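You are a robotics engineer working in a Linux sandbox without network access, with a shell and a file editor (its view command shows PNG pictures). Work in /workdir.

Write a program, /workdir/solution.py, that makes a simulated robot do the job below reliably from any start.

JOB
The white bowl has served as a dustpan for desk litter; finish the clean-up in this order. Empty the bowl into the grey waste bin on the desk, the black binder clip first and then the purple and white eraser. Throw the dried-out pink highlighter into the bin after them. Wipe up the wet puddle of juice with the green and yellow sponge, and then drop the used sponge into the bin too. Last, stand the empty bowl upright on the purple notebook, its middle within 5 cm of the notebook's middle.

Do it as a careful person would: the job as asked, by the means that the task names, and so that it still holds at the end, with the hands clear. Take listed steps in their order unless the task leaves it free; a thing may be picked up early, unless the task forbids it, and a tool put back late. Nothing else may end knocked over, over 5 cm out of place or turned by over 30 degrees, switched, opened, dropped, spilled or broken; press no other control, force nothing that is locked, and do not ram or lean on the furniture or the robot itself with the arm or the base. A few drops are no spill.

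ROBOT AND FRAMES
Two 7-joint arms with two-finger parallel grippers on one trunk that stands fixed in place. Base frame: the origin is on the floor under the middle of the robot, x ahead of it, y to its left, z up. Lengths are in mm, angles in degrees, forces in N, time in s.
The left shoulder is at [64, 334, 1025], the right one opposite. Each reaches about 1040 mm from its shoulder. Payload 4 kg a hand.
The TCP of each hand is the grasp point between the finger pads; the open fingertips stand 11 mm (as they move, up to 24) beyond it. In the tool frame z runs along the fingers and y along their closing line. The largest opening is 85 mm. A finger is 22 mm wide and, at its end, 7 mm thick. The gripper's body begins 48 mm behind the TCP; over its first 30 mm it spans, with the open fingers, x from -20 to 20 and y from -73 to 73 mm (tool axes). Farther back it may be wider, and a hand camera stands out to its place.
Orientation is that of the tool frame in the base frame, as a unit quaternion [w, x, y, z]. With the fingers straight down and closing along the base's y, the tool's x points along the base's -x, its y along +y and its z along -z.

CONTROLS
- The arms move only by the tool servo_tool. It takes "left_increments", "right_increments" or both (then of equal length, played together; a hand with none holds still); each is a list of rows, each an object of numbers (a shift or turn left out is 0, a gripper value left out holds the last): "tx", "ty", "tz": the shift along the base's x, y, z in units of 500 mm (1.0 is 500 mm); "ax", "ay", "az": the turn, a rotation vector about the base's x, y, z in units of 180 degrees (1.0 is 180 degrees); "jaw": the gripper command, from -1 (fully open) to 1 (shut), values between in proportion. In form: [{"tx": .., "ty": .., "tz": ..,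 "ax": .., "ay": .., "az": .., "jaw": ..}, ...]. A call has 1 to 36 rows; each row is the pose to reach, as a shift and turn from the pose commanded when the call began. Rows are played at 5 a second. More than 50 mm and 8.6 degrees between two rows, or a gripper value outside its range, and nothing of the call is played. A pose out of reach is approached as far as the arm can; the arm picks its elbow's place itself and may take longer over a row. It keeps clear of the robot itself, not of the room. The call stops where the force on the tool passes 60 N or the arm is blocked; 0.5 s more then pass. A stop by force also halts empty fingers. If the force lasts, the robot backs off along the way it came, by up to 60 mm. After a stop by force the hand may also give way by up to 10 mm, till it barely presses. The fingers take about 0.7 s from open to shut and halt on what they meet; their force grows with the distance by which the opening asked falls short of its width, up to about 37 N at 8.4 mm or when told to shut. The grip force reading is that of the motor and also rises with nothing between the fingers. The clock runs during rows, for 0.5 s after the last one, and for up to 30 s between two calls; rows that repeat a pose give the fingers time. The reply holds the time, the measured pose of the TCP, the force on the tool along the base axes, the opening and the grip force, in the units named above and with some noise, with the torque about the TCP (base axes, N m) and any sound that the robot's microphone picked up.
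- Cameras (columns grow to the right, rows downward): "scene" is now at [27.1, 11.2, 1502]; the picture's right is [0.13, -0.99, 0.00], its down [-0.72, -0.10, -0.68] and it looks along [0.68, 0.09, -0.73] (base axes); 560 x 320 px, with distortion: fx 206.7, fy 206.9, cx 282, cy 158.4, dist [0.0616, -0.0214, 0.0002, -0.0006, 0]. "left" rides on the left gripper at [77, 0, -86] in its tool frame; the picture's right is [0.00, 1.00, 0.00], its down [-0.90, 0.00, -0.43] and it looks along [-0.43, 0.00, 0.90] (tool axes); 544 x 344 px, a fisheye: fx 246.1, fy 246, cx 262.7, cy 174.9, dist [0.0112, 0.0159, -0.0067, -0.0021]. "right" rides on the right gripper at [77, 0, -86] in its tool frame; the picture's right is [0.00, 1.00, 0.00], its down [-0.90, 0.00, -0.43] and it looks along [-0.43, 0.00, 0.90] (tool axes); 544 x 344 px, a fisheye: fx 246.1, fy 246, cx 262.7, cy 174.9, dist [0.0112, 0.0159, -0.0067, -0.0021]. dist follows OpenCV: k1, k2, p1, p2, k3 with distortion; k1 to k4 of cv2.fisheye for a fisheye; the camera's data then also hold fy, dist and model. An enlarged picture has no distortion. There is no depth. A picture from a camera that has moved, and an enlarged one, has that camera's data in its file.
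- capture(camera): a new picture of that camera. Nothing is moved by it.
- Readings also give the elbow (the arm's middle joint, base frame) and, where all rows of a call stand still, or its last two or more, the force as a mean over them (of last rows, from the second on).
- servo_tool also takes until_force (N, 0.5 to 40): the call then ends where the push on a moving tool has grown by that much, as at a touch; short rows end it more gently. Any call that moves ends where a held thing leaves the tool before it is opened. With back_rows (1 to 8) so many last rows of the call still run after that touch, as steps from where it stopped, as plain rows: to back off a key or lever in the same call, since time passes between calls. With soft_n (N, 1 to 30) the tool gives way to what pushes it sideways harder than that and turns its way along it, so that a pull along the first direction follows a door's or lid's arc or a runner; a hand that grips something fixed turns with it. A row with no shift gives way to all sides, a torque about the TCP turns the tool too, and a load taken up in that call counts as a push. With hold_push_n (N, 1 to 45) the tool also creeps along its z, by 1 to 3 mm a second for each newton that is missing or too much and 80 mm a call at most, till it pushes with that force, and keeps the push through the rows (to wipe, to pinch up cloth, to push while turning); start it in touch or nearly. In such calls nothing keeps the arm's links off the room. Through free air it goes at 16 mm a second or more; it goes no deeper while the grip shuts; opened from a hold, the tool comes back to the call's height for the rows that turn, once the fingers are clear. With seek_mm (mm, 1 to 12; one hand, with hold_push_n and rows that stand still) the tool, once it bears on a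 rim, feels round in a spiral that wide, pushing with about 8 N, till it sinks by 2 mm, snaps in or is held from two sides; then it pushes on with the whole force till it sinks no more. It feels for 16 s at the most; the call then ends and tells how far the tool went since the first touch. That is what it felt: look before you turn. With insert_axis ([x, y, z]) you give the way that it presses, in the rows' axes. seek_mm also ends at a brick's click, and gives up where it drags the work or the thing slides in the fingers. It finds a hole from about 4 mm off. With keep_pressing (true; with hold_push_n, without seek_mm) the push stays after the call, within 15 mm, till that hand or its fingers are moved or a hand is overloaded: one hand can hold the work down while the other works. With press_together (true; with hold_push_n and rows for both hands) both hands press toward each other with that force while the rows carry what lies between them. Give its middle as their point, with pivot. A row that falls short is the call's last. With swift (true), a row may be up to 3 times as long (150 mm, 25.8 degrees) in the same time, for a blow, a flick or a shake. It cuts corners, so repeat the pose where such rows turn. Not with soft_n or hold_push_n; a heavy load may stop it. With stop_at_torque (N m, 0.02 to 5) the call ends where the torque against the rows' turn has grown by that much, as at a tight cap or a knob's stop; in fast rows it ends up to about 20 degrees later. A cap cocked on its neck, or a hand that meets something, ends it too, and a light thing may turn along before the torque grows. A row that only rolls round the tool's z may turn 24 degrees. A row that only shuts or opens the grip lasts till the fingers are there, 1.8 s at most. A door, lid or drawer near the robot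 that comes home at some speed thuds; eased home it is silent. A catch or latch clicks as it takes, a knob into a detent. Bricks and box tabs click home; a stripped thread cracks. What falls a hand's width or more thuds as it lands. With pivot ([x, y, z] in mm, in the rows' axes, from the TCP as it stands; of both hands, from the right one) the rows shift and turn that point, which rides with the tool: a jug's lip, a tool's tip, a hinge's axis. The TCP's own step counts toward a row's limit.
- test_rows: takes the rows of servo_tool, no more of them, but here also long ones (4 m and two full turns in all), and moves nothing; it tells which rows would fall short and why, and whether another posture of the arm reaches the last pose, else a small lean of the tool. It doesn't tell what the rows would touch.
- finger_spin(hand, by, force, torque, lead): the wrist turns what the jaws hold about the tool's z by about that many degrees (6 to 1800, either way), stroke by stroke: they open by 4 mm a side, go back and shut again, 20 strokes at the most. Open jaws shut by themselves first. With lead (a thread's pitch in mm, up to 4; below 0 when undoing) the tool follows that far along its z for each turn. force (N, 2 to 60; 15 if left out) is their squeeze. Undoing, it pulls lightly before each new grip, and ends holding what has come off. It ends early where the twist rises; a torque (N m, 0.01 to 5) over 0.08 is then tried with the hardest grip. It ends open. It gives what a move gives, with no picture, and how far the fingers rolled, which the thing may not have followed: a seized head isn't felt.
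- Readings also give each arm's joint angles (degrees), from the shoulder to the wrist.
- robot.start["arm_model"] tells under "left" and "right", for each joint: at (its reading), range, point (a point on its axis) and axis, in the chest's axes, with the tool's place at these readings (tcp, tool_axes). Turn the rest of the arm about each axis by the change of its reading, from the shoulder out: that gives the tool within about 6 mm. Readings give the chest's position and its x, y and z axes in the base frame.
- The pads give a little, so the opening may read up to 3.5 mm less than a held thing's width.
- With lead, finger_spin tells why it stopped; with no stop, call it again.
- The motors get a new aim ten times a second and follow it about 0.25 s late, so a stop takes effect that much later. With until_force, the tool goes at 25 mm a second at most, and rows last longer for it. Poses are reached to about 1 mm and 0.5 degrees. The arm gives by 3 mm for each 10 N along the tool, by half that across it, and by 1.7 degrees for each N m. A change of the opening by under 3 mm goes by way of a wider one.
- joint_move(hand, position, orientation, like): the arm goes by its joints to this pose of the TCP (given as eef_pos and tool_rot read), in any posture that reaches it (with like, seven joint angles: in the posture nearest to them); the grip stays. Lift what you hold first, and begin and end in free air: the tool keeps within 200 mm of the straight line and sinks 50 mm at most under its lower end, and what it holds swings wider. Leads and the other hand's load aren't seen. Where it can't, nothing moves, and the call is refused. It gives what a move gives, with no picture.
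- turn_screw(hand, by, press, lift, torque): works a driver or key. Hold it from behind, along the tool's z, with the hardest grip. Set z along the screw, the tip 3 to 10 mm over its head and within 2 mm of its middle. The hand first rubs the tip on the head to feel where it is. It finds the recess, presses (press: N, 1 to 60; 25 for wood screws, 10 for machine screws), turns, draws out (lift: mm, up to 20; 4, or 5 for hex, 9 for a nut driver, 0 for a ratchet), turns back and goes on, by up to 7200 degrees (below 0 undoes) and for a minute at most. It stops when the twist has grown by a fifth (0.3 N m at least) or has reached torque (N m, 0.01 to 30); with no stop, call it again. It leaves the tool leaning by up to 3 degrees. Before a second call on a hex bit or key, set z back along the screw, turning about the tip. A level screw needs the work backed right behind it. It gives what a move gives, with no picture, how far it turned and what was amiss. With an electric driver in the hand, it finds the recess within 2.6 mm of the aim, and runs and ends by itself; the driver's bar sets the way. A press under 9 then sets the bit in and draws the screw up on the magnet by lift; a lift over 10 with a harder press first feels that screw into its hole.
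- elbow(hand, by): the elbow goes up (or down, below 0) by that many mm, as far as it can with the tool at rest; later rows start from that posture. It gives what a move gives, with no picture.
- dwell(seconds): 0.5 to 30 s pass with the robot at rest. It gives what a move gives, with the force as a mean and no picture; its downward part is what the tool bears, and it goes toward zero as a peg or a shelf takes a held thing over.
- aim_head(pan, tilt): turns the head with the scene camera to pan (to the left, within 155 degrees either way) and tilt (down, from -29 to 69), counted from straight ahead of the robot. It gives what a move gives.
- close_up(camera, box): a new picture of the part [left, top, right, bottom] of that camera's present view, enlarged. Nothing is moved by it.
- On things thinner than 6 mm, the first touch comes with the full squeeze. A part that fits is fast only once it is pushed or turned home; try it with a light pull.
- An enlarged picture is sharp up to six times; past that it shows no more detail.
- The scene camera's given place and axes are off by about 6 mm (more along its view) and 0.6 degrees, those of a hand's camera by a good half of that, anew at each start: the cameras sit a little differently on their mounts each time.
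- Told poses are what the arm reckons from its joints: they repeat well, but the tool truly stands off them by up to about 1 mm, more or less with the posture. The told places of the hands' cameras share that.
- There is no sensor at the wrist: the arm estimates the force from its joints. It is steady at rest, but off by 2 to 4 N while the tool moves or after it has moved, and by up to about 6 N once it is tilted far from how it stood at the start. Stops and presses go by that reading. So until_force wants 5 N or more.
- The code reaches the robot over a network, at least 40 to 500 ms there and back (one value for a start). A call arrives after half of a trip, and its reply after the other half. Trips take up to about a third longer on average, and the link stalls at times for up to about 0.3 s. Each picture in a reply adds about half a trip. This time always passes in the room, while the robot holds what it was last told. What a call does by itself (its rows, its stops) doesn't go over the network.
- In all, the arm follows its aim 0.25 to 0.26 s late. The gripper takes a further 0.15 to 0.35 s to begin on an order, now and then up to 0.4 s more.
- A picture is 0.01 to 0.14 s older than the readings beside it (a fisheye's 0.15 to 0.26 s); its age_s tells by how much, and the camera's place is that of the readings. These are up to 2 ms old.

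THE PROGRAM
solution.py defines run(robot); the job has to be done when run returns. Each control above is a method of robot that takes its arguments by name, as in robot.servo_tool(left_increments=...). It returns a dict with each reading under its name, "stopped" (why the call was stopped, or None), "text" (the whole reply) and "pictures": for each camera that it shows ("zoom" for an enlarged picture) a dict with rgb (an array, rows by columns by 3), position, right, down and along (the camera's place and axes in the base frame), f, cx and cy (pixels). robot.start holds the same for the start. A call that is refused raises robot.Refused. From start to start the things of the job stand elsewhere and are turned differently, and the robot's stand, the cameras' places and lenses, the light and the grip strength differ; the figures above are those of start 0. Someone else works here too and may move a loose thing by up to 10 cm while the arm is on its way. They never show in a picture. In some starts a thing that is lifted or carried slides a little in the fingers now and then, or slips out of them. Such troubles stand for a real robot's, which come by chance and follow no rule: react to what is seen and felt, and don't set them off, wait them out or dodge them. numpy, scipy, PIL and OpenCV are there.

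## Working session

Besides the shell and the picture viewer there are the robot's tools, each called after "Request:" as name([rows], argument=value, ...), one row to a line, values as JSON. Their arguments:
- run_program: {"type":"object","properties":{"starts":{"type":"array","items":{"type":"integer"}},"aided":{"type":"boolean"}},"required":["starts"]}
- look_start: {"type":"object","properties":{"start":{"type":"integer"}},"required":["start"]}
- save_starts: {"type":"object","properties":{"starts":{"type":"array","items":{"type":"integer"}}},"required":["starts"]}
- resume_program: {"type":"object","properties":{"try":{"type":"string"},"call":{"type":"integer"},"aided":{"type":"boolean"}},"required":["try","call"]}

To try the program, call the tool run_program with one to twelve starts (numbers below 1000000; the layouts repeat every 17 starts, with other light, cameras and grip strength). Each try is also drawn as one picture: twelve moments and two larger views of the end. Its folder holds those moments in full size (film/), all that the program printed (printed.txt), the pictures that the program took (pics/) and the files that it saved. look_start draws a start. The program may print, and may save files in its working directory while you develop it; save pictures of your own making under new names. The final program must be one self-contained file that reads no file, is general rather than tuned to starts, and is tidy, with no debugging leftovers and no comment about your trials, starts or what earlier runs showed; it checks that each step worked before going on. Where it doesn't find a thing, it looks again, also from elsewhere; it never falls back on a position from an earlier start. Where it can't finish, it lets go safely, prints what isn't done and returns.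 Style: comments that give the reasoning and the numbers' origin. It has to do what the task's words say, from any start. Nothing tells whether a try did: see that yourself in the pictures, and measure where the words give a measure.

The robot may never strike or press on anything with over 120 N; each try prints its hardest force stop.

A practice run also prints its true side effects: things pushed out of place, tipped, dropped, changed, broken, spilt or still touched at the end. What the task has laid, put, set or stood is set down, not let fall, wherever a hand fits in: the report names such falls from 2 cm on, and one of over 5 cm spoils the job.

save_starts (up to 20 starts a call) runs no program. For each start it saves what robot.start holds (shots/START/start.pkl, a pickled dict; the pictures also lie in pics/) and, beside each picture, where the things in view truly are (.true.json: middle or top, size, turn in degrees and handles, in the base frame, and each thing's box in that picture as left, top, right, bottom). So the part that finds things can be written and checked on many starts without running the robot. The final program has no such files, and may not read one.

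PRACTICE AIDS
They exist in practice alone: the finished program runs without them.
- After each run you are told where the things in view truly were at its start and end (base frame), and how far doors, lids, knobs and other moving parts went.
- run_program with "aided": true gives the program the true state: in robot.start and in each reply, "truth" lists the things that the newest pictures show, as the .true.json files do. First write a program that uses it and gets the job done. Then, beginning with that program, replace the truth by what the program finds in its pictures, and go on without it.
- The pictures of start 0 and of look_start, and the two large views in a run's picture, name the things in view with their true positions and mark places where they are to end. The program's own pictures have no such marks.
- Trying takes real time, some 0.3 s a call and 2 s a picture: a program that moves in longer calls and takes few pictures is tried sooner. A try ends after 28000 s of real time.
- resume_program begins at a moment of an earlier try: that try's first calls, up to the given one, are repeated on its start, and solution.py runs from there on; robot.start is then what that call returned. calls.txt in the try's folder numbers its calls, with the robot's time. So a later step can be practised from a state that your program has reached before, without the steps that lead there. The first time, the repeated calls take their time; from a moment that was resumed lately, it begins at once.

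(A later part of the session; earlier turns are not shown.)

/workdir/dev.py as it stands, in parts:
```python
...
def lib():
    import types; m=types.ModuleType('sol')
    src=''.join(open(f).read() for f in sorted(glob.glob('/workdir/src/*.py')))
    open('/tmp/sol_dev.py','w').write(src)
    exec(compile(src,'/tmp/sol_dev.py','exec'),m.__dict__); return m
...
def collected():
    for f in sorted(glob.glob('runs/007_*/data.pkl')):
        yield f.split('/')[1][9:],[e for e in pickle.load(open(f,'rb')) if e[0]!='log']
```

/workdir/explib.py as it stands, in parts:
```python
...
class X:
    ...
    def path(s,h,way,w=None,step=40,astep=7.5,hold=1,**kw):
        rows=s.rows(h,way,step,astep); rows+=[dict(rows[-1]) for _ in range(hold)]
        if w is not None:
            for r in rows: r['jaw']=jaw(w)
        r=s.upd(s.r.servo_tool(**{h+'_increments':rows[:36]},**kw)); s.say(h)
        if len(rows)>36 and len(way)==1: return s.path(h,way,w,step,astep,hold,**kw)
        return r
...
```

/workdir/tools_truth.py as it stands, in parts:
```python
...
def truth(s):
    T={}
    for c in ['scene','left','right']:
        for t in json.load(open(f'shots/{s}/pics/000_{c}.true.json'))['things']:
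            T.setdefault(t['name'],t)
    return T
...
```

```bash
cd /workdir; ls; wc -l src/*.py; cat src/00_head.py src/10_picture.py
```

```text
collect.py
dev.py
explib.py
hm.py
mont.py
pics
runs
shots
solution.py
src
start0
t1.py
t2.py
t3.py
t4.py
tools_truth.py
view
vis0.py
   59 src/00_head.py
  107 src/10_picture.py
  194 src/20_find.py
  360 total
"""Desk clean-up: bowl contents, highlighter and sponge into the bin, puddle wiped, bowl on the notebook.

Lengths are in mm and angles in degrees, in the base frame. A hand pose is the vector
[x, y, z, yaw, lean_x, lean_y]: the TCP, the turn about the vertical (0: hand camera on the
robot's side) and how far the wrist leans away from the vertical towards x and y.
"""
import itertools
from collections import namedtuple

import cv2
import numpy as np
from scipy import ndimage, optimize
from scipy.spatial.transform import Rotation

# Sizes of the furniture and of the things of the job, as measured on them.
DESK_Z = 750.0
BIN_TOP, BIN_RADIUS, BIN_FOOT_RADIUS = DESK_Z + 270.0, 120.0, 95.0
BOWL_HEIGHT, BOWL_RADIUS = 68.0, 75.0
# The bowl's wall as (radius, height) pairs, read off its silhouette; the wall is 4 mm thick.
BOWL_OUTSIDE = np.array([(34, 0), (39, 8), (51, 18), (61, 30), (68, 42), (73, 55), (75, 68)], float)
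BOWL_INSIDE = np.array([(0, 8), (30, 8), (37, 12), (48, 21), (57.5, 32), (64, 43), (69, 55), (71, 68)], float)
NOTEBOOK_SIZE = (210.0, 155.0, 13.0)
SPONGE_SIZE = (90.0, 60.0, 32.0)
HIGHLIGHTER_SIZE = (122.0, 17.0, 17.0)
SLEEVE_SIZE = (40.0, 22.0, 12.0)        # the purple part of the 62 mm eraser
CLIP_SIZE = (32.0, 20.0, 17.0)          # the black body, without the wire handles
# The part of the desk's plane that is searched (x from, x to, y from, y to): what the arms can reach.
WORK_AREA = (280.0, 880.0, -800.0, 760.0)
UP = np.array([0.0, 0.0, 1.0])


class NotDone(Exception):
    """A step could not be done or could not be confirmed."""


def heading(vector):
    return float(np.degrees(np.arctan2(vector[1], vector[0])))


def direction(angle):
    return np.array([np.cos(np.radians(angle)), np.sin(np.radians(angle))])


def wrap(angle, period=360.0):
    return (angle + period / 2) % period - period / 2


def distance(a, b):
    """Distance seen from above."""
    return float(np.hypot(a[0] - b[0], a[1] - b[1]))


def square(centre, half):
    return centre[0] - half, centre[0] + half, centre[1] - half, centre[1] + half


def circle(centre, radius, z, count=48):
    return np.c_[centre[:2] + radius * direction(np.arange(count) * 360.0 / count).T, np.full(count, z)]


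# ---------------------------------------------------------------- pictures

class Picture:
    """A picture with its camera model and its colours relative to the desk's wood."""

    def __init__(self, data, mount_error=np.zeros(6)):
        self.data = data
        self.rgb = data['rgb']
        self.correct(mount_error)
        self.colour = self._relative_colour()

    def correct(self, mount_error):
        """Apply the camera's shift (mm) and turn (degrees) on its mount, both in its own axes."""
        axes = np.column_stack([self.data[key] for key in ('right', 'down', 'along')])
        self.position = self.data['position'] + axes @ mount_error[:3]
        self.axes = axes @ Rotation.from_rotvec(mount_error[3:], degrees=True).as_matrix()

    def _relative_colour(self):
        """Channels: log(red/green), log(green/blue) and log brightness, each minus the wood's value.

        Ratios do not change in shadows, and the wood takes out the exposure and the colour cast,
        which differ from picture to picture. Wood is the commonest bright, warm colour in view.
        """
        logs = np.log(cv2.GaussianBlur(self.rgb.astype(np.float32), (0, 0), 0.8) + 4)
        colour = np.dstack([logs[..., 0] - logs[..., 1], logs[..., 1] - logs[..., 2], logs.mean(axis=2)])
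        pixels = colour[::2, ::2].reshape(-1, 3)
        counts, reds, yellows = np.histogram2d(pixels[:, 0], pixels[:, 1], bins=(50, 30),
                                               range=((0.05, 0.55), (0.18, 0.78)), weights=np.exp(2 * pixels[:, 2]))
        i, j = np.unravel_index(ndimage.gaussian_filter(counts, 1.5).argmax(), counts.shape)
        wood = pixels[(abs(pixels[:, 0] - reds[i] - 0.005) < 0.04) & (abs(pixels[:, 1] - yellows[j] - 0.01) < 0.07)]
        return colour - (np.median(wood, axis=0) if len(wood) else 0)

    def project(self, points):
        """Columns, rows and a mask of the points that fall inside the picture."""
        x, y, z = np.moveaxis((np.asarray(points, float) - self.position) @ self.axes, -1, 0)
        k = self.data.get('dist')
        if self.data.get('model') == 'fisheye':
            r = np.hypot(x, y) + 1e-9
            t = np.arctan2(r, z)
            scale = t * (1 + t**2 * (k[0] + t**2 * (k[1] + t**2 * (k[2] + t**2 * k[3])))) / r
            a, b, inside = x * scale, y * scale, t < 1.04       # the image circle ends at about 60 degrees
        else:
            inside = z > 0.4 * np.hypot(x, y)
            a, b = x / np.where(inside, z, 1e9), y / np.where(inside, z, 1e9)
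            if k is not None:
                r2 = a * a + b * b
                scale = 1 + r2 * (k[0] + r2 * (k[1] + r2 * k[4]))
                inside = inside & (r2 < 3)                      # beyond the corners the polynomial folds back
                a, b = (a * scale + 2 * k[2] * a * b + k[3] * (r2 + 2 * a * a),
                        b * scale + 2 * k[3] * a * b + k[2] * (r2 + 2 * b * b))
        u = self.data['f'] * a + self.data['cx']
        v = self.data.get('fy', self.data['f']) * b + self.data['cy']
        rows, columns = self.rgb.shape[:2]
        return u, v, inside & (u >= 0) & (v >= 0) & (u <= columns - 1) & (v <= rows - 1)

    def sample(self, points, image=None):
        """The colours (or another image's values) at a 2-D array of points, and which of them are in view."""
        u, v, inside = self.project(points)
        image = self.colour if image is None else image
        return cv2.remap(image, u.astype(np.float32), v.astype(np.float32), cv2.INTER_LINEAR), inside

    def onto(self, point, z):
        """Where the line of sight through a point meets the height z."""
        ray = point - self.position
        return self.position + ray * ((z - self.position[2]) / ray[..., 2])[..., None]


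def grid(box, z, step):
    x, y = np.meshgrid(np.arange(box[0], box[1], step), np.arange(box[2], box[3], step), indexing='ij')
    return np.dstack([x, y, np.full(x.shape, float(z))])


class TopView:
    """A picture redrawn on a level plane, where things of that height have their true shape and size."""

    def __init__(self, picture, box, z, step):
        self.step = step
        self.points = grid(box, z, step)
        self.colour, self.seen = picture.sample(self.points)
        self.red, self.yellow, self.light = np.moveaxis(self.colour, -1, 0)

    def disc(self, radius):
        size = 2 * max(1, round(radius / self.step)) + 1
        return cv2.getStructuringElement(cv2.MORPH_ELLIPSE, (size, size))

    def grown(self, mask, by):
        return cv2.dilate(mask.astype(np.uint8), self.disc(by)) > 0

    def blobs(self, mask, bridge, trim, least_area):
        """Connected patches, after bridging gaps (print, glints) and trimming off thin parts (wires, noise)."""
        mask = cv2.medianBlur((mask & self.seen).astype(np.uint8), 3)
        mask = cv2.morphologyEx(mask, cv2.MORPH_CLOSE, self.disc(bridge))
        mask = cv2.morphologyEx(mask, cv2.MORPH_OPEN, self.disc(trim))
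        count, labels, stats, _ = cv2.connectedComponentsWithStats(mask)
        for label in range(1, count):
            area = stats[label, cv2.CC_STAT_AREA] * self.step**2
            if area >= least_area:
                patch = labels == label
                points = self.points[patch][:, :2]
                centre, (a, b), angle = cv2.minAreaRect(points.astype(np.float32))
                yield Blob(np.array(centre), angle if a >= b else angle + 90, max(a, b) + self.step,
                           min(a, b) + self.step, area, points, patch)


Blob = namedtuple('Blob', 'centre angle length width area points mask')
```

```bash
cd /workdir; cat src/20_find.py
```

```text
# ---------------------------------------------------------------- finding things
# Colours as (red, yellow) relative to the wood: grey and white (-0.25, -0.39), purple (0, -0.8),
# pink (0.12, -0.45), green (-0.68, -0.05), juice (0.13, 0.13). The limits lie about half way
# between a colour and what surrounds it, so that blur does not move an outline.

def is_wood(c):
    return (abs(c[..., 0]) < 0.07) & (abs(c[..., 1]) < 0.16) & (c[..., 2] > -1.1)


def is_grey(c):
    return (abs(c[..., 0] + 0.24) < 0.09) & (abs(c[..., 1] + 0.39) < 0.14)


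def is_purple(c):
    return (c[..., 1] < -0.56) & (c[..., 0] > -0.19) & (c[..., 0] < 0.25)


def is_pink(c):
    return (c[..., 0] > -0.03) & (c[..., 1] < -0.23) & (c[..., 1] > -0.68) & (c[..., 0] - c[..., 1] > 0.26)


def is_green(c):
    return (c[..., 0] < -0.38) & (c[..., 1] > -0.28)


def is_yellow(c):
    return (c[..., 1] > 0.22) & (c[..., 0] < 0.03)


def find_ring(picture, box, z, radius, least_light):
    """The middle of a level rim of known radius with a grey or white inside (bin, bowl), or None.

    Every edge votes for the middles that it is a tangent to, so a partly hidden rim is still found.
    """
    step = radius / 50
    view = TopView(picture, (box[0] - radius, box[1] + radius, box[2] - radius, box[3] + radius), z, step)
    blue = cv2.GaussianBlur(view.light - view.red / 3 - 2 * view.yellow / 3, (0, 0), 1.0)
    slope = cv2.Sobel(blue, cv2.CV_32F, 0, 1) + 1j * cv2.Sobel(blue, cv2.CV_32F, 1, 0)
    edges = slope**2 / (abs(slope)**2 + 0.15**2) * ~view.grown(~view.seen, 3 * step)    # faint and strong edges count alike
    i, j = np.mgrid[-54:55, -54:55]
    ring = np.exp(-(np.hypot(i, j) - 49.5)**2 / 2) * np.exp(-2j * np.arctan2(j, i))
    ring /= abs(ring).sum()
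    inner = (np.hypot(i, j) < 46) & (np.hypot(i, j) > 28)

    def correlate(image, kernel):
        return cv2.filter2D(image.astype(np.float32), -1, kernel.astype(np.float32), borderType=cv2.BORDER_CONSTANT)

    votes = correlate(edges.real, ring.real) - correlate(edges.imag, ring.imag)
    filled = correlate(is_grey(view.colour) & view.seen & (view.light > least_light), inner / inner.sum())
    score = np.where(filled > 0.6, votes, 0)
    best = np.unravel_index(score.argmax(), score.shape)
    if score[best] < 0.36:          # true rims gather 0.45 or more of the possible votes, other outlines under 0.3
        return None
    near = (np.hypot(*(np.indices(score.shape) - np.reshape(best, (2, 1, 1)))) < 3) & (score > 0.8 * score[best])
    return np.average(view.points[near][:, :2], axis=0, weights=score[near] - 0.8 * score[best])


def find_bin(picture, box=WORK_AREA):
    return find_ring(picture, box, BIN_TOP - 2, BIN_RADIUS - 1, least_light=-2.0)


def rim_points(picture, centre, z):
    """Points on the bowl's outer edge: where the white falls off most steeply along each radius."""
    radii = np.arange(BOWL_RADIUS - 6, BOWL_RADIUS + 7, 0.25)
    spokes = direction(np.arange(0, 360, 4)).T
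    flat = centre + spokes[:, None] * radii[:, None]
    blue, seen = picture.sample(np.dstack([flat, np.full(flat.shape[:2], z)]), picture.rgb[..., 2].astype(np.float32))
    fall = -ndimage.gaussian_filter1d(blue, 3, axis=1, order=1, mode='nearest')
    weight = np.maximum(fall - 0.6 * fall.max(axis=1, keepdims=True), 0) + 1e-9
    edge = weight @ radii / weight.sum(axis=1)
    clear = seen.all(axis=1) & (fall.max(axis=1) > 0.5 * np.median(fall.max(axis=1)))
    return np.c_[centre + spokes * edge[:, None], np.full(len(edge), z)][clear]


def find_bowl(picture, box=WORK_AREA, stands_on=DESK_Z):
    """The middle of the upright bowl and the points of its rim, or None."""
    z = stands_on + BOWL_HEIGHT - 2         # the rounded rim is widest 2 mm below its top
    centre = find_ring(picture, box, z, BOWL_RADIUS, least_light=-0.25)
    if centre is None:
        return None
    points = rim_points(picture, centre, z)
    if len(points) < 25:
        return None
    fit = optimize.least_squares(lambda c: np.linalg.norm(points[:, :2] - c[:2], axis=1) - c[2],
                                 [*centre, BOWL_RADIUS], loss='cauchy', f_scale=0.5)
    return fit.x[:2], points[abs(fit.fun) < 1.5]


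def fit_mount_error(sightings):
    """How the hand camera really sits, from (picture, rim points) of the bowl seen from several sides.

    The bowl stays where it is while the hand turns, so whatever it seems to move is the camera's
    error. Returns the error and the misfit (mm) of the worst picture, large if the bowl was moved.
    """
    rays = [(points - picture.position) @ picture.axes for picture, points in sightings]
    given = [np.column_stack([picture.data[key] for key in ('right', 'down', 'along')]) for picture, _ in sightings]
    z = sightings[0][1][0, 2]

    def misfits(x):
        turn = Rotation.from_rotvec(x[3:6], degrees=True).as_matrix()
        for (picture, _), ray, axes in zip(sightings, rays, given):
            eye, way = picture.data['position'] + axes @ x[:3], ray @ (axes @ turn).T
            yield np.linalg.norm(eye[:2] + way[:, :2] * (z - eye[2]) / way[:, 2:] - x[6:8], axis=1) - x[8]

    def residuals(x):
        # A picture's points share the 0.4 mm or so by which the arm's pose is off, so together they weigh as
        # a few. The last terms keep the result near what the mount allows (2.5 mm, 0.25 degrees an axis).
        return np.concatenate([m * np.sqrt(3 / len(m)) / 0.4 for m in misfits(x)]
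                              + [x[:3] / 2.5, x[3:6] / 0.25, [(x[8] - BOWL_RADIUS) / 0.4]])

    x = optimize.least_squares(residuals, [0] * 6 + [*sightings[-1][1][:, :2].mean(axis=0), BOWL_RADIUS]).x
    return x[:6], max(np.sqrt(np.mean(m**2)) for m in misfits(x))


def best_match(blobs, length, width, slack):
    """The patch whose outline is nearest to length x width, if within a factor of slack and filled out."""
    def misfit(blob):
        return max(abs(np.log(blob.length / length)), abs(np.log(blob.width / width)))
    fitting = [blob for blob in blobs if misfit(blob) < np.log(slack) and blob.area > 0.5 * blob.length * blob.width]
    return min(fitting, key=misfit, default=None)


def step_for(box):
    """Fine steps for a look at one thing, coarse ones for a search of the desk."""
    return 0.5 if box[1] - box[0] < 250 else 1.5


def find_notebook(picture, box=WORK_AREA):
    view = TopView(picture, box, DESK_Z + NOTEBOOK_SIZE[2], 2.0)
    return best_match(view.blobs(is_purple(view.colour), 12, 6, 9000), *NOTEBOOK_SIZE[:2], slack=1.2)


def find_highlighter(picture, box=WORK_AREA):
    view = TopView(picture, box, DESK_Z + HIGHLIGHTER_SIZE[2] / 2, step_for(box))
    pink = is_pink(view.colour) & (view.light > -0.55)      # the floor has a like hue, but is dark
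    return best_match(view.blobs(pink, 6, 3, 700), 114, HIGHLIGHTER_SIZE[1], slack=1.55)    # 8 mm of it are white


def find_sponge(picture, box=WORK_AREA):
    """The sponge's green top; failing that, its whole outline, as when it has fallen over."""
    view = TopView(picture, box, DESK_Z + SPONGE_SIZE[2], step_for(box))
    return best_match(view.blobs(is_green(view.colour), 4, 3, 2500), *SPONGE_SIZE[:2], slack=1.2)


def find_eraser(picture, box=WORK_AREA, z=DESK_Z + 12):
    view = TopView(picture, box, z, step_for(box))
    return best_match(view.blobs(is_purple(view.colour), 4, 2, 250), SLEEVE_SIZE[0], 20, slack=1.7)


def dark_spots(picture, box, z):
    """Colourless spots of about the clip's size that are much darker than all round them, darkest first."""
    view = TopView(picture, (box[0] - 40, box[1] + 40, box[2] - 40, box[3] + 40), z, 1.5)
    light = np.where(is_purple(view.colour) | ~view.seen, 0.0, view.light).astype(np.float32)
    core = cv2.blur(light, (9, 9))
    # The surround is judged by its darkest eighth, which rules out the edges and ends of large dark things.
    reach = np.round(direction(np.arange(0, 360, 15)).T * 30 / view.step).astype(int)
    around = np.sort([np.roll(core, shift, axis=(0, 1)) for shift in reach], axis=0)[3]
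    grey = cv2.blur((is_grey(view.colour) & view.seen).astype(np.float32), (7, 7))
    contrast = np.where(grey > 0.6, around - core, 0)
    peaks = (contrast > 0.25) & (contrast == ndimage.maximum_filter(contrast, 15))
    spots = view.points[peaks][np.argsort(-contrast[peaks])][:, :2]
    return [s for s in spots if box[0] <= s[0] <= box[1] and box[2] <= s[1] <= box[3]]


def fit_clip(picture, spot, z):
    """The clip's wedge-shaped body near a dark spot, or None.

    Its shadow is nearly as dark as it is, so a threshold would make it too long. An outline of the
    known size is matched instead: only in the true place does it have an edge on all sides.
    """
    view = TopView(picture, square(spot, 42), z, 0.5)
    light = np.where(is_purple(view.colour), view.light + 0.5, view.light).astype(np.float32)
    half = np.array(CLIP_SIZE) / 2
    corners = np.array([(s, *end) for s in (-1, 1) for end in ((-1, -1), (-1, 1), (1, 0))]) * half
    middle, size = np.r_[spot, z], 109
    best = (0.0, None, None, None)
    for angle in range(0, 360, 3):
        outline = picture.onto(middle + Rotation.from_euler('z', angle, degrees=True).apply(corners), z) - middle
        shape = np.zeros((size, size), np.uint8)
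        hull = cv2.convexHull(np.round((outline[:, 1::-1] / view.step + size // 2) * 16).astype(np.int32))
        cv2.fillConvexPoly(shape, hull, 1, shift=4)
        outside = cv2.dilate(shape, view.disc(2)) - shape
        inside = shape - cv2.erode(shape, view.disc(2))
        kernel = outside / outside.sum() - 0.6 * inside / inside.sum() - 0.4 * shape / shape.sum()
        contrast = cv2.matchTemplate(light, kernel.astype(np.float32), cv2.TM_CCORR)
        i, j = np.unravel_index(contrast.argmax(), contrast.shape)
        if contrast[i, j] > best[0]:
            best = (contrast[i, j], view.points[i + size // 2, j + size // 2, :2], angle, shape)
    contrast, centre, angle, shape = best
    if contrast < 0.2:
        return None
    return Blob(centre, angle, CLIP_SIZE[0], CLIP_SIZE[1], contrast, None, None)
```

```bash
cd /workdir; cat dev.py collect.py t4.py mont.py tools_truth.py
```

```text
import glob,pickle,json,numpy as np,cv2
def lib():
    import types; m=types.ModuleType('sol')
    src=''.join(open(f).read() for f in sorted(glob.glob('/workdir/src/*.py')))
    open('/tmp/sol_dev.py','w').write(src)
    exec(compile(src,'/tmp/sol_dev.py','exec'),m.__dict__); return m
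def starts():
    from tools_truth import truth
    for d in sorted(glob.glob('shots/*'),key=lambda s:int(s.split('/')[1])):
        s=int(d.split('/')[1]); yield s,pickle.load(open(d+'/start.pkl','rb')),truth(s)
def collected():
    for f in sorted(glob.glob('runs/007_*/data.pkl')):
        yield f.split('/')[1][9:],[e for e in pickle.load(open(f,'rb')) if e[0]!='log']
import numpy as np, cv2, pickle
from scipy.spatial.transform import Rotation as Rot
DOWN=np.diag([-1.,1,-1])
def rotation(p):
    return (Rot.from_rotvec([-p[5],p[4],0],degrees=True)*Rot.from_euler('z',p[3],degrees=True)).as_matrix()@DOWN
def jaw(w): return float(np.clip(1-2*w/85,-1,1))
class X:
    def __init__(s,robot):
        s.r=robot; s.T={}; s.upd(robot.start); s.data=[]
        s.cmd={h:np.r_[robot.start[h+'_eef_pos'],0,0,0] for h in('left','right')}
    def upd(s,r):
        if 'left_eef_pos' in r: s.last=r
        for t in r.get('truth',[]): s.T[t['name']]=t
        return r
    def frame(s,h):
        q=s.last[h+'_tool_rot']; return np.array(s.last[h+'_eef_pos'],float),Rot.from_quat([*q[1:],q[0]]).as_matrix()
    def go(s,h,b,w=None):
        a=s.cmd[h]; b=np.array(b,float)
        n=int(np.ceil(max(np.linalg.norm(b[:3]-a[:3])/42,(abs(b[3]-a[3])+np.linalg.norm(b[4:]-a[4:]))/7.5,1)))
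        ps=[a+(b-a)*k/n for k in range(1,n+1)]+[b,b]
        for i in range(0,len(ps),36):
            p0,R0=s.frame(h); rows=[]
            for p in ps[i:i+36]:
                d=(p[:3]-p0)/500; t=Rot.from_matrix(rotation(p)@R0.T).as_rotvec()/np.pi
                rows.append(dict(zip(('tx','ty','tz','ax','ay','az'),map(float,[*d,*t]))))
                if w is not None: rows[-1]['jaw']=jaw(w)
            s.upd(s.r.servo_tool(**{h+'_increments':rows}))
        s.cmd[h]=b; s.say(h)
    def say(s,h):
        r=s.last; extra=[l for l in r['text'].split('\n') if not l.startswith(('left_','right_','chest','head','clock','left joints','right joints'))]
        s.data.append(('log',r['clock'],h,r[h+'_eef_pos'],r[h+'_joint angles'],r[h+'_elbow'],extra))
    def cap(s,c,tag,box=None):
        r=s.upd(s.r.capture(camera=c) if box is None else s.r.close_up(camera=c,box=box))
        s.data.append((tag,c,r['pictures'][c if box is None else 'zoom'],s.frame(c) if c!='scene' else None,dict(s.T)))
def run(robot):
    x=X(robot); H='right'
    x.go('left',[380,400,1170,45,0,0]); x.cap('left','park'); x.cap('scene','scene')
    b=np.array(x.T['cereal bowl']['centre']); az=np.degrees(np.arctan2(b[1]+330,b[0]-60))
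    for k,yaw in enumerate((-40,-130,-220,-310)):
        x.go(H,[b[0],b[1],1075,az+yaw,0,0]); x.cap(H,f'spin{k}')
        if k==2:
            x.upd(robot.elbow(hand=H,by=200)); x.say(H)
    b=np.array(x.T['cereal bowl']['centre']); B=np.array(x.T['waste bin']['centre'])
    u=(b-B)[:2]/np.linalg.norm((b-B)[:2]); yaw=np.degrees(np.arctan2(-u[1],-u[0]))-360
    p=b[:2]+u*20
    x.go(H,[*p,1075,yaw,0,0]); x.go(H,[*p,900,yaw,0,0]); x.cap(H,'near'); x.cap(H,'nearzoom',[150,40,380,270])
    x.cap('scene','scene2')
    pickle.dump(x.data,open('data.pkl','wb'))
from dev import *
import time
S=lib(); np.set_printoptions(precision=1,suppress=True,linewidth=200)
def loc(T,n,c):
    d=c-np.array(T[n]['centre'][:2]); return np.array([d@S.direction(T[n]['yaw']),d@S.direction(T[n]['yaw']+90)])
ims=[]
for s,D in collected():
    T=D[-1][4]; b=np.array(T['cereal bowl']['centre'][:2])
    P=[S.Picture(p) for tag,c,p,fr,_ in D if c=='right']
    sig=[(p,S.find_bowl(p,S.square(b,40))[1]) for p in P]
    e,m=S.fit_mount_error(sig[:5])
    Q=[S.Picture(p.data,e) for p in P]
    print(s)
    for q in Q:
        sp=S.dark_spots(q,S.square(b,60),767); t=time.time()
        c=S.fit_clip(q,sp[0],766.5) if sp else None
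        print('    clip',len(sp),None if c is None else (loc(T,'binder clip',c.centre),round(S.wrap(c.angle-T['binder clip']['yaw'],360)),round(float(c.area),2)),round(time.time()-t,2),len(S.dark_spots(q,S.WORK_AREA,760)))
import sys,cv2,numpy as np,glob
def mont(files,cols,out='view/a.png',sc=1.0,gamma=1.0):
    ims=[]
    for f in files:
        im=cv2.imread(f); im=(255*(im/255.)**gamma).astype('u1'); im=cv2.resize(im,None,fx=sc,fy=sc,interpolation=cv2.INTER_AREA); cv2.putText(im,f.split('/')[1][4:]+' '+f.split('/')[-1][:-4],(3,14),0,.45,(0,255,255)); ims.append(im)
    h=max(i.shape[0] for i in ims); w=max(i.shape[1] for i in ims)
    ims=[cv2.copyMakeBorder(i,0,h-i.shape[0],0,w-i.shape[1],0) for i in ims]
    while len(ims)%cols: ims.append(ims[0]*0)
    cv2.imwrite(out,np.vstack([np.hstack(ims[i:i+cols]) for i in range(0,len(ims),cols)]))
if __name__=='__main__':
    fs=[]
    for a in sys.argv[3:]: fs+=sorted(glob.glob(a))
    mont(fs,int(sys.argv[1]),sc=float(sys.argv[2]))
import json,pickle,sys
def truth(s):
    T={}
    for c in ['scene','left','right']:
        for t in json.load(open(f'shots/{s}/pics/000_{c}.true.json'))['things']:
            T.setdefault(t['name'],t)
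    return T
if __name__=='__main__':
  for s in range(17):
    st=pickle.load(open(f'shots/{s}/start.pkl','rb'))
    print('==',s,st['left_eef_pos'],st['left_tool_rot'],st['right_eef_pos'],st['right_tool_rot'],st['head pan, tilt'],st['chest position'],st['pictures']['scene']['f'],st['pictures']['left']['f'])
    for n,t in sorted(truth(s).items()):
        print('   ',n,{k:v for k,v in t.items() if k not in('name','box')})
```

```bash
cd /workdir; python3 mont.py 3 1.0 'shots/[0-8]/pics/000_scene.png'; python3 - <<'E'
from tools_truth import truth
import pickle
for n,t in sorted(truth(0).items()): print(n,{k:v for k,v in t.items() if k not in('name','box')})
st=pickle.load(open('shots/0/start.pkl','rb'))
print(st.keys()); print(st['arm_model'])
for s in list(range(17))+[100,101,102]:
    st=pickle.load(open(f'shots/{s}/start.pkl','rb')); print(s,st['left_eef_pos'],st['right_eef_pos'],st['head pan, tilt'],st['chest position'])
E
```

```text
binder clip {'centre': [494.0, -123.0, 766.0], 'size': [32.0, 53.0, 17.0], 'yaw': -102.0, 'tilt': 0, 'foot_top_z': [758.0, 775.0]}
cereal bowl {'centre': [494.0, -128.0, 784.0], 'size': [150.0, 148.0, 68.0], 'yaw': 168.0, 'tilt': 0, 'foot_top_z': [750.0, 818.0]}
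eraser {'centre': [506.0, -130.0, 770.0], 'size': [62.0, 22.0, 12.0], 'yaw': -103.0, 'tilt': 4, 'foot_top_z': [763.0, 777.0]}
highlighter {'centre': [640.0, -130.0, 758.0], 'size': [122.0, 17.0, 17.0], 'yaw': -90.0, 'tilt': 0, 'foot_top_z': [750.0, 767.0]}
notebook {'centre': [550.0, 412.0, 756.0], 'size': [155.0, 210.0, 13.0], 'yaw': 160.0, 'tilt': 0, 'foot_top_z': [750.0, 763.0]}
sponge {'centre': [476.0, -508.0, 766.0], 'corners': [[524.0, -533.0, 753.0], [480.0, -454.0, 753.0], [428.0, -484.0, 767.0], [472.0, -562.0, 779.0]], 'top_z': 782.0}
waste bin {'centre': [525.0, 100.0, 885.0], 'size': [240.0, 240.0, 270.0], 'yaw': -90.0, 'tilt': 0, 'foot_top_z': [750.0, 1020.0]}
dict_keys(['stopped', 'text', 'clock', 'left_eef_pos', 'left_tool_rot', 'left_contact_force', 'left_torque', 'left_gripper_width', 'left_finger_force', 'left_joint angles', 'left_elbow', 'right_eef_pos', 'right_tool_rot', 'right_contact_force', 'right_torque', 'right_gripper_width', 'right_finger_force', 'right_joint angles', 'right_elbow', 'chest position', 'chest axes', 'head pan, tilt', 'pictures', 'arm_model'])
{'left': {'at': [42.03, 14.48, 2.83, 59.27, -0.74, 106.32, 140.46], 'range': [[-175.0, 175.0], [-126.0, 126.0], [-175.0, 175.0], [2.0, 145.0], [-175.0, 175.0], [-117.0, 117.0], [-175.0, 175.0]], 'point': [[60.0, 330.0, -128.4], [63.6, 334.0, 0.0], [106.9, 303.5, 203.7], [142.0, 263.3, 407.3], [292.3, 131.1, 465.6], [370.7, 66.3, 495.3], [370.5, 66.3, 327.8]], 'axis': [[0.0, 0.0, -1.0], [0.6696, 0.7428, 0.0], [0.1857, -0.1674, 0.9682], [0.6333, 0.7738, 0.0123], [0.7407, -0.6106, 0.2801], [0.6361, 0.7716, -0.0001], [-0.0007, 0.0005, -1.0]], 'slides': [False, False, False, False, False, False, False], 'tcp': [370.3, 66.3, 185.8], 'tool_axes': [[-1.0, -0.0006, 0.0007], [-0.0006, 1.0, 0.0005], [-0.0007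, 0.0005, -1.0]]}, 'right': {'at': [84.78, -9.47, 48.54, 81.67, 7.4, 104.52, 145.28], 'range': [[-175.0, 175.0], [-126.0, 126.0], [-175.0, 175.0], [2.0, 145.0], [-175.0, 175.0], [-117.0, 117.0], [-175.0, 175.0]], 'point': [[60.0, -330.0, -128.4], [65.4, -330.5, 0.0], [68.6, -365.5, 207.5], [61.6, -394.9, 415.8], [223.6, -274.7, 468.8], [307.7, -216.1, 495.4], [307.7, -216.1, 327.9]], 'axis': [[0.0, 0.0, 1.0], [-0.9958, 0.091, 0.0], [0.015, 0.1638, -0.9864], [-0.592, 0.7964, 0.1233], [-0.7951, -0.5523, -0.2507], [-0.5702, 0.8215, -0.0014], [-0.0008, 0.0012, 1.0]], 'slides': [False, False, False, False, False, False, False], 'tcp': [307.8, -216.3, 185.9], 'tool_axes': [[-1.0, -0.0007, -0.0008], [-0.0007, 1.0, -0.0012], [0.0008, -0.0012, -1.0]]}}
0 [370.5, 66.5, 1210.6] [307.8, -216.6, 1210.7] [7.7, 46.8] [0.1, -0.1, 1024.9]
1 [458.6, 34.8, 1211.0] [360.6, -285.3, 1211.0] [4.2, 43.8] [-0.0, -0.0, 1024.7]
2 [372.5, 52.1, 1211.0] [289.8, -240.4, 1267.3] [6.0, 53.5] [0.1, -0.1, 1024.8]
3 [357.0, 118.4, 1211.1] [309.9, -212.8, 1211.4] [12.4, 52.0] [0.0, 0.0, 1024.8]
4 [364.6, 91.6, 1237.7] [347.0, -146.5, 1210.9] [4.6, 48.2] [-0.0, 0.0, 1025.0]
5 [457.3, 47.8, 1211.1] [318.8, -199.2, 1210.9] [-8.9, 54.5] [-0.1, 0.1, 1024.9]
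6 [372.6, 50.9, 1210.7] [359.5, -286.8, 1211.1] [-3.1, 56.4] [0.2, 0.2, 1024.8]
7 [370.6, 64.1, 1211.1] [322.7, -193.0, 1210.9] [3.1, 56.5] [0.0, 0.1, 1024.8]
8 [368.3, 74.9, 1211.1] [313.3, -209.4, 1211.1] [4.4, 49.4] [-0.1, -0.1, 1024.8]
9 [355.5, 123.9, 1211.1] [325.7, -187.6, 1233.4] [6.7, 56.0] [0.0, -0.1, 1024.8]
10 [370.4, 66.1, 1210.8] [319.2, -198.5, 1211.0] [3.4, 54.6] [0.1, -0.0, 1024.9]
11 [353.7, 128.3, 1210.8] [349.5, -139.3, 1210.9] [19.1, 46.3] [0.0, 0.2, 1024.7]
12 [366.8, 84.4, 1210.3] [309.3, -213.5, 1236.4] [-7.5, 49.8] [0.1, 0.0, 1024.8]
13 [370.6, 64.2, 1211.0] [302.5, -223.0, 1250.3] [7.0, 50.3] [0.0, 0.2, 1024.9]
14 [362.6, 102.4, 1211.1] [307.0, -217.6, 1210.8] [-4.0, 52.0] [-0.1, -0.0, 1025.0]
15 [364.0, 98.0, 1210.9] [318.9, -200.4, 1210.9] [3.1, 48.4] [-0.1, 0.1, 1024.7]
16 [367.8, 79.3, 1210.7] [332.2, -177.3, 1211.4] [-8.9, 52.9] [0.2, 0.0, 1024.7]
100 [359.7, 109.7, 1211.2] [307.2, -217.3, 1211.0] [1.9, 54.3] [-0.1, -0.0, 1024.8]
101 [371.9, 57.5, 1210.7] [306.7, -218.2, 1210.9] [-5.0, 47.4] [-0.0, 0.0, 1024.8]
102 [361.3, 104.7, 1210.7] [369.0, -273.5, 1211.4] [0.9, 43.7] [0.0, 0.1, 1024.8]
```

View /workdir/view/a.png

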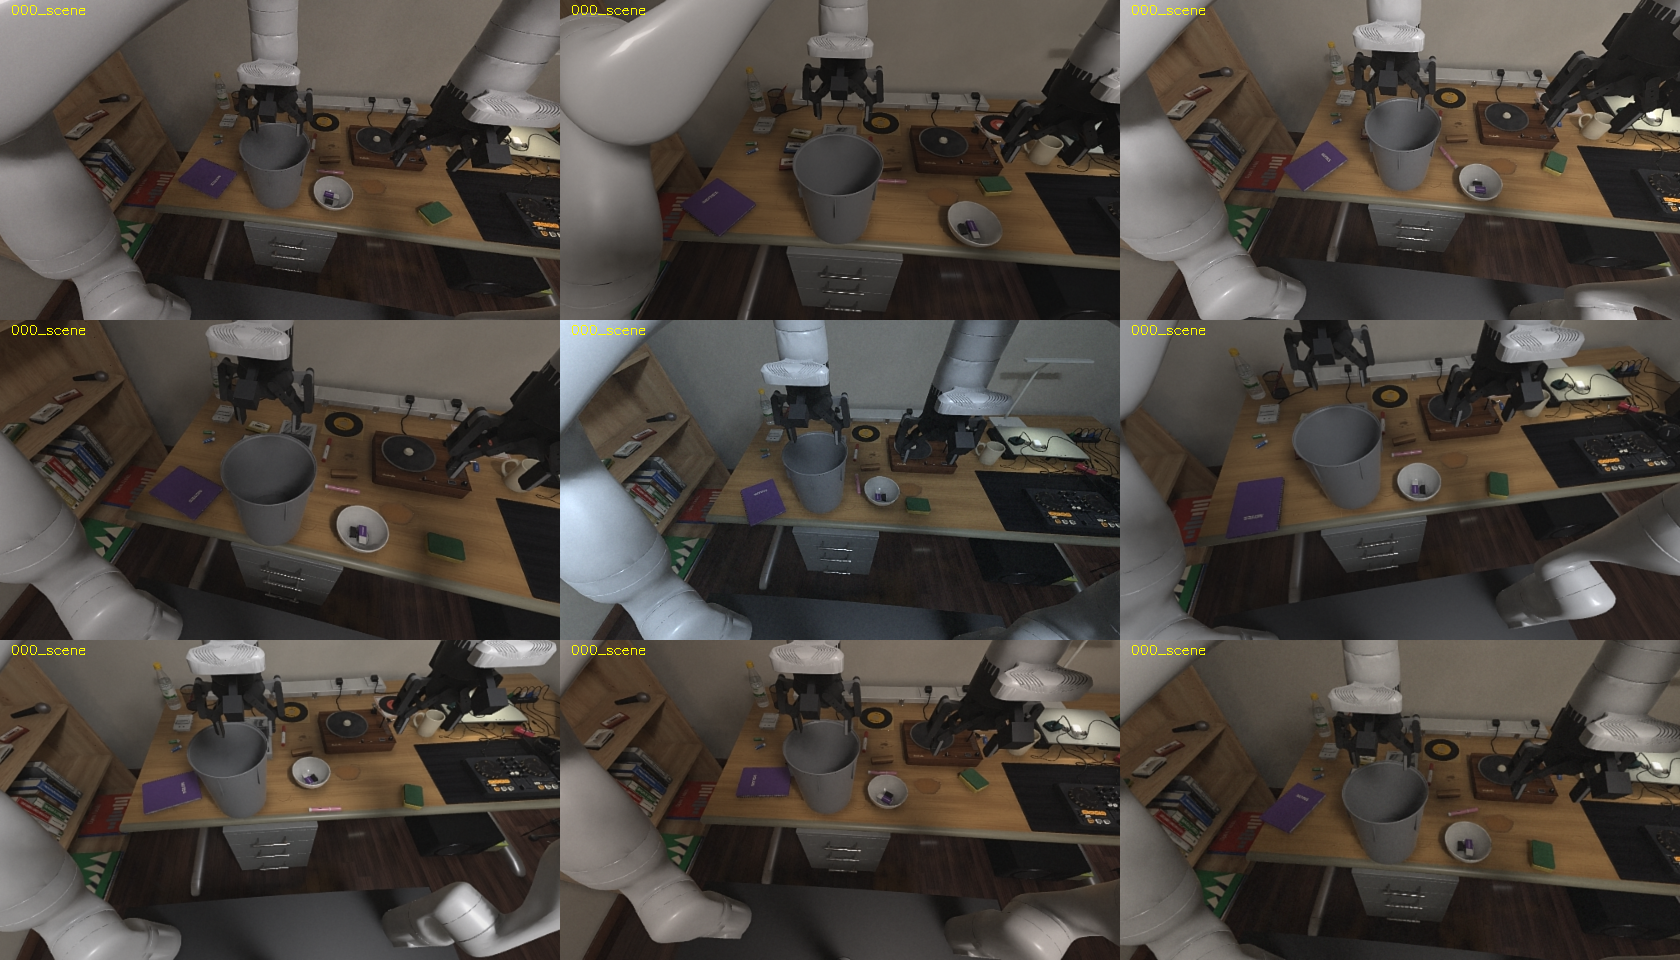

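```bash
cd /workdir; python3 - <<'E'
from tools_truth import truth
import numpy as np
for s in range(17):
    T=truth(s); o=f'{s:2d} '
    for n in ('waste bin','cereal bowl','binder clip','highlighter','sponge','notebook'):
        t=T.get(n)
        if t is None: o+=' | --'; continue
        yaw=t.get('yaw')
        if yaw is None:
            c=np.array(t['corners']); d=c[1]-c[0]; yaw=np.degrees(np.arctan2(d[1],d[0]))
        o+=f" | {n[:6]} {t['centre'][0]:.0f},{t['centre'][1]:.0f} y{yaw:.0f}"
    print(o)
E
python3 - <<'E'
import sys; sys.path.insert(0,'/workdir')
import os; os.chdir('/workdir')
from dev import *
S=lib()
ims=[]
for s,D in collected():
    T=D[-1][4]; b=np.array(T['cereal bowl']['centre'][:2])
    for tag,c,p,fr,_ in D:
        if tag=='nearzoom':
            im=cv2.resize(p['rgb'][:,:,::-1],(500,500)).copy(); cv2.putText(im,s,(5,20),0,.6,(0,255,255)); ims.append(im)
cv2.imwrite('view/a.png',np.vstack([np.hstack(ims[:3]),np.hstack(ims[3:6])]))
E
```

```text
 0  | waste  525,100 y-90 | cereal 494,-128 y168 | binder 494,-123 y-102 | highli 640,-130 y-90 | sponge 476,-508 y119 | notebo 550,412 y160
 1  | waste  524,52 y91 | cereal 495,-359 y96 | binder 500,-358 y-174 | highli 690,-130 y-90 | sponge 686,-500 y99 | notebo 542,472 y-31
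 2  | waste  525,50 y-90 | cereal 462,-239 y0 | binder 462,-244 y90 | highli 606,-138 y34 | sponge 608,-564 y151 | notebo 517,408 y-128
 3  | waste  422,141 y4 | cereal 418,-139 y91 | binder 423,-138 y-179 | highli 590,-80 y-90 | sponge 435,-387 y176 | notebo 461,463 y162
 4  | waste  575,150 y-90 | cereal 575,-120 y-90 | binder 570,-121 y0 | highli 649,-17 y-174 | sponge 534,-275 y178 | notebo 525,410 y-58
 5  | waste  520,89 y-4 | cereal 464,-143 y-99 | binder 459,-143 y-9 | highli 640,-130 y-90 | sponge 435,-429 y160 | notebo 483,407 y92
 6  | waste  537,136 y78 | cereal 600,-146 y-64 | binder 596,-149 y26 | highli 454,-185 y-91 | sponge 485,-526 y162 | notebo 581,415 y-163
 7  | waste  525,100 y-90 | cereal 508,-136 y-31 | binder 506,-141 y59 | highli 640,-130 y-90 | sponge 611,-496 y121 | notebo 564,368 y5
 8  | waste  480,91 y82 | cereal 459,-175 y88 | binder 464,-175 y177 | highli 623,-183 y-73 | sponge 453,-423 y168 | notebo 600,489 y-112
 9  | waste  496,183 y-80 | cereal 530,-65 y-7 | binder 530,-70 y83 | highli 640,-80 y-90 | sponge 442,-219 y169 | notebo 470,455 y4
10  | waste  525,126 y-95 | cereal 544,-160 y-171 | binder 543,-155 y-81 | highli 690,-130 y-90 | sponge 528,-465 y178 | notebo 574,396 y73
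11  | waste  525,150 y-90 | cereal 525,-120 y-90 | binder 520,-121 y0 | highli 570,-11 y-13 | sponge 462,-305 y154 | notebo 636,517 y13
12  | waste  487,81 y-103 | cereal 518,-193 y-173 | binder 517,-188 y-83 | highli 640,-180 y-90 | sponge 469,-438 y177 | notebo 607,408 y-161
13  | waste  537,154 y-178 | cereal 575,-170 y-90 | binder 570,-171 y0 | highli 531,-61 y-169 | sponge 517,-511 y163 | notebo 590,475 y-130
14  | waste  575,100 y-90 | cereal 526,-140 y-145 | binder 523,-136 y-55 | highli 690,-130 y-90 | sponge 478,-567 y149 | notebo 636,465 y-173
15  | waste  489,120 y102 | cereal 531,-124 y-89 | binder 526,-125 y1 | highli 640,-130 y-90 | sponge 542,-540 y170 | notebo 549,450 y-161
16  | waste  540,149 y94 | cereal 554,-142 y97 | binder 559,-141 y-173 | highli 647,-29 y175 | sponge 556,-554 y123 | notebo 529,426 y-12
```

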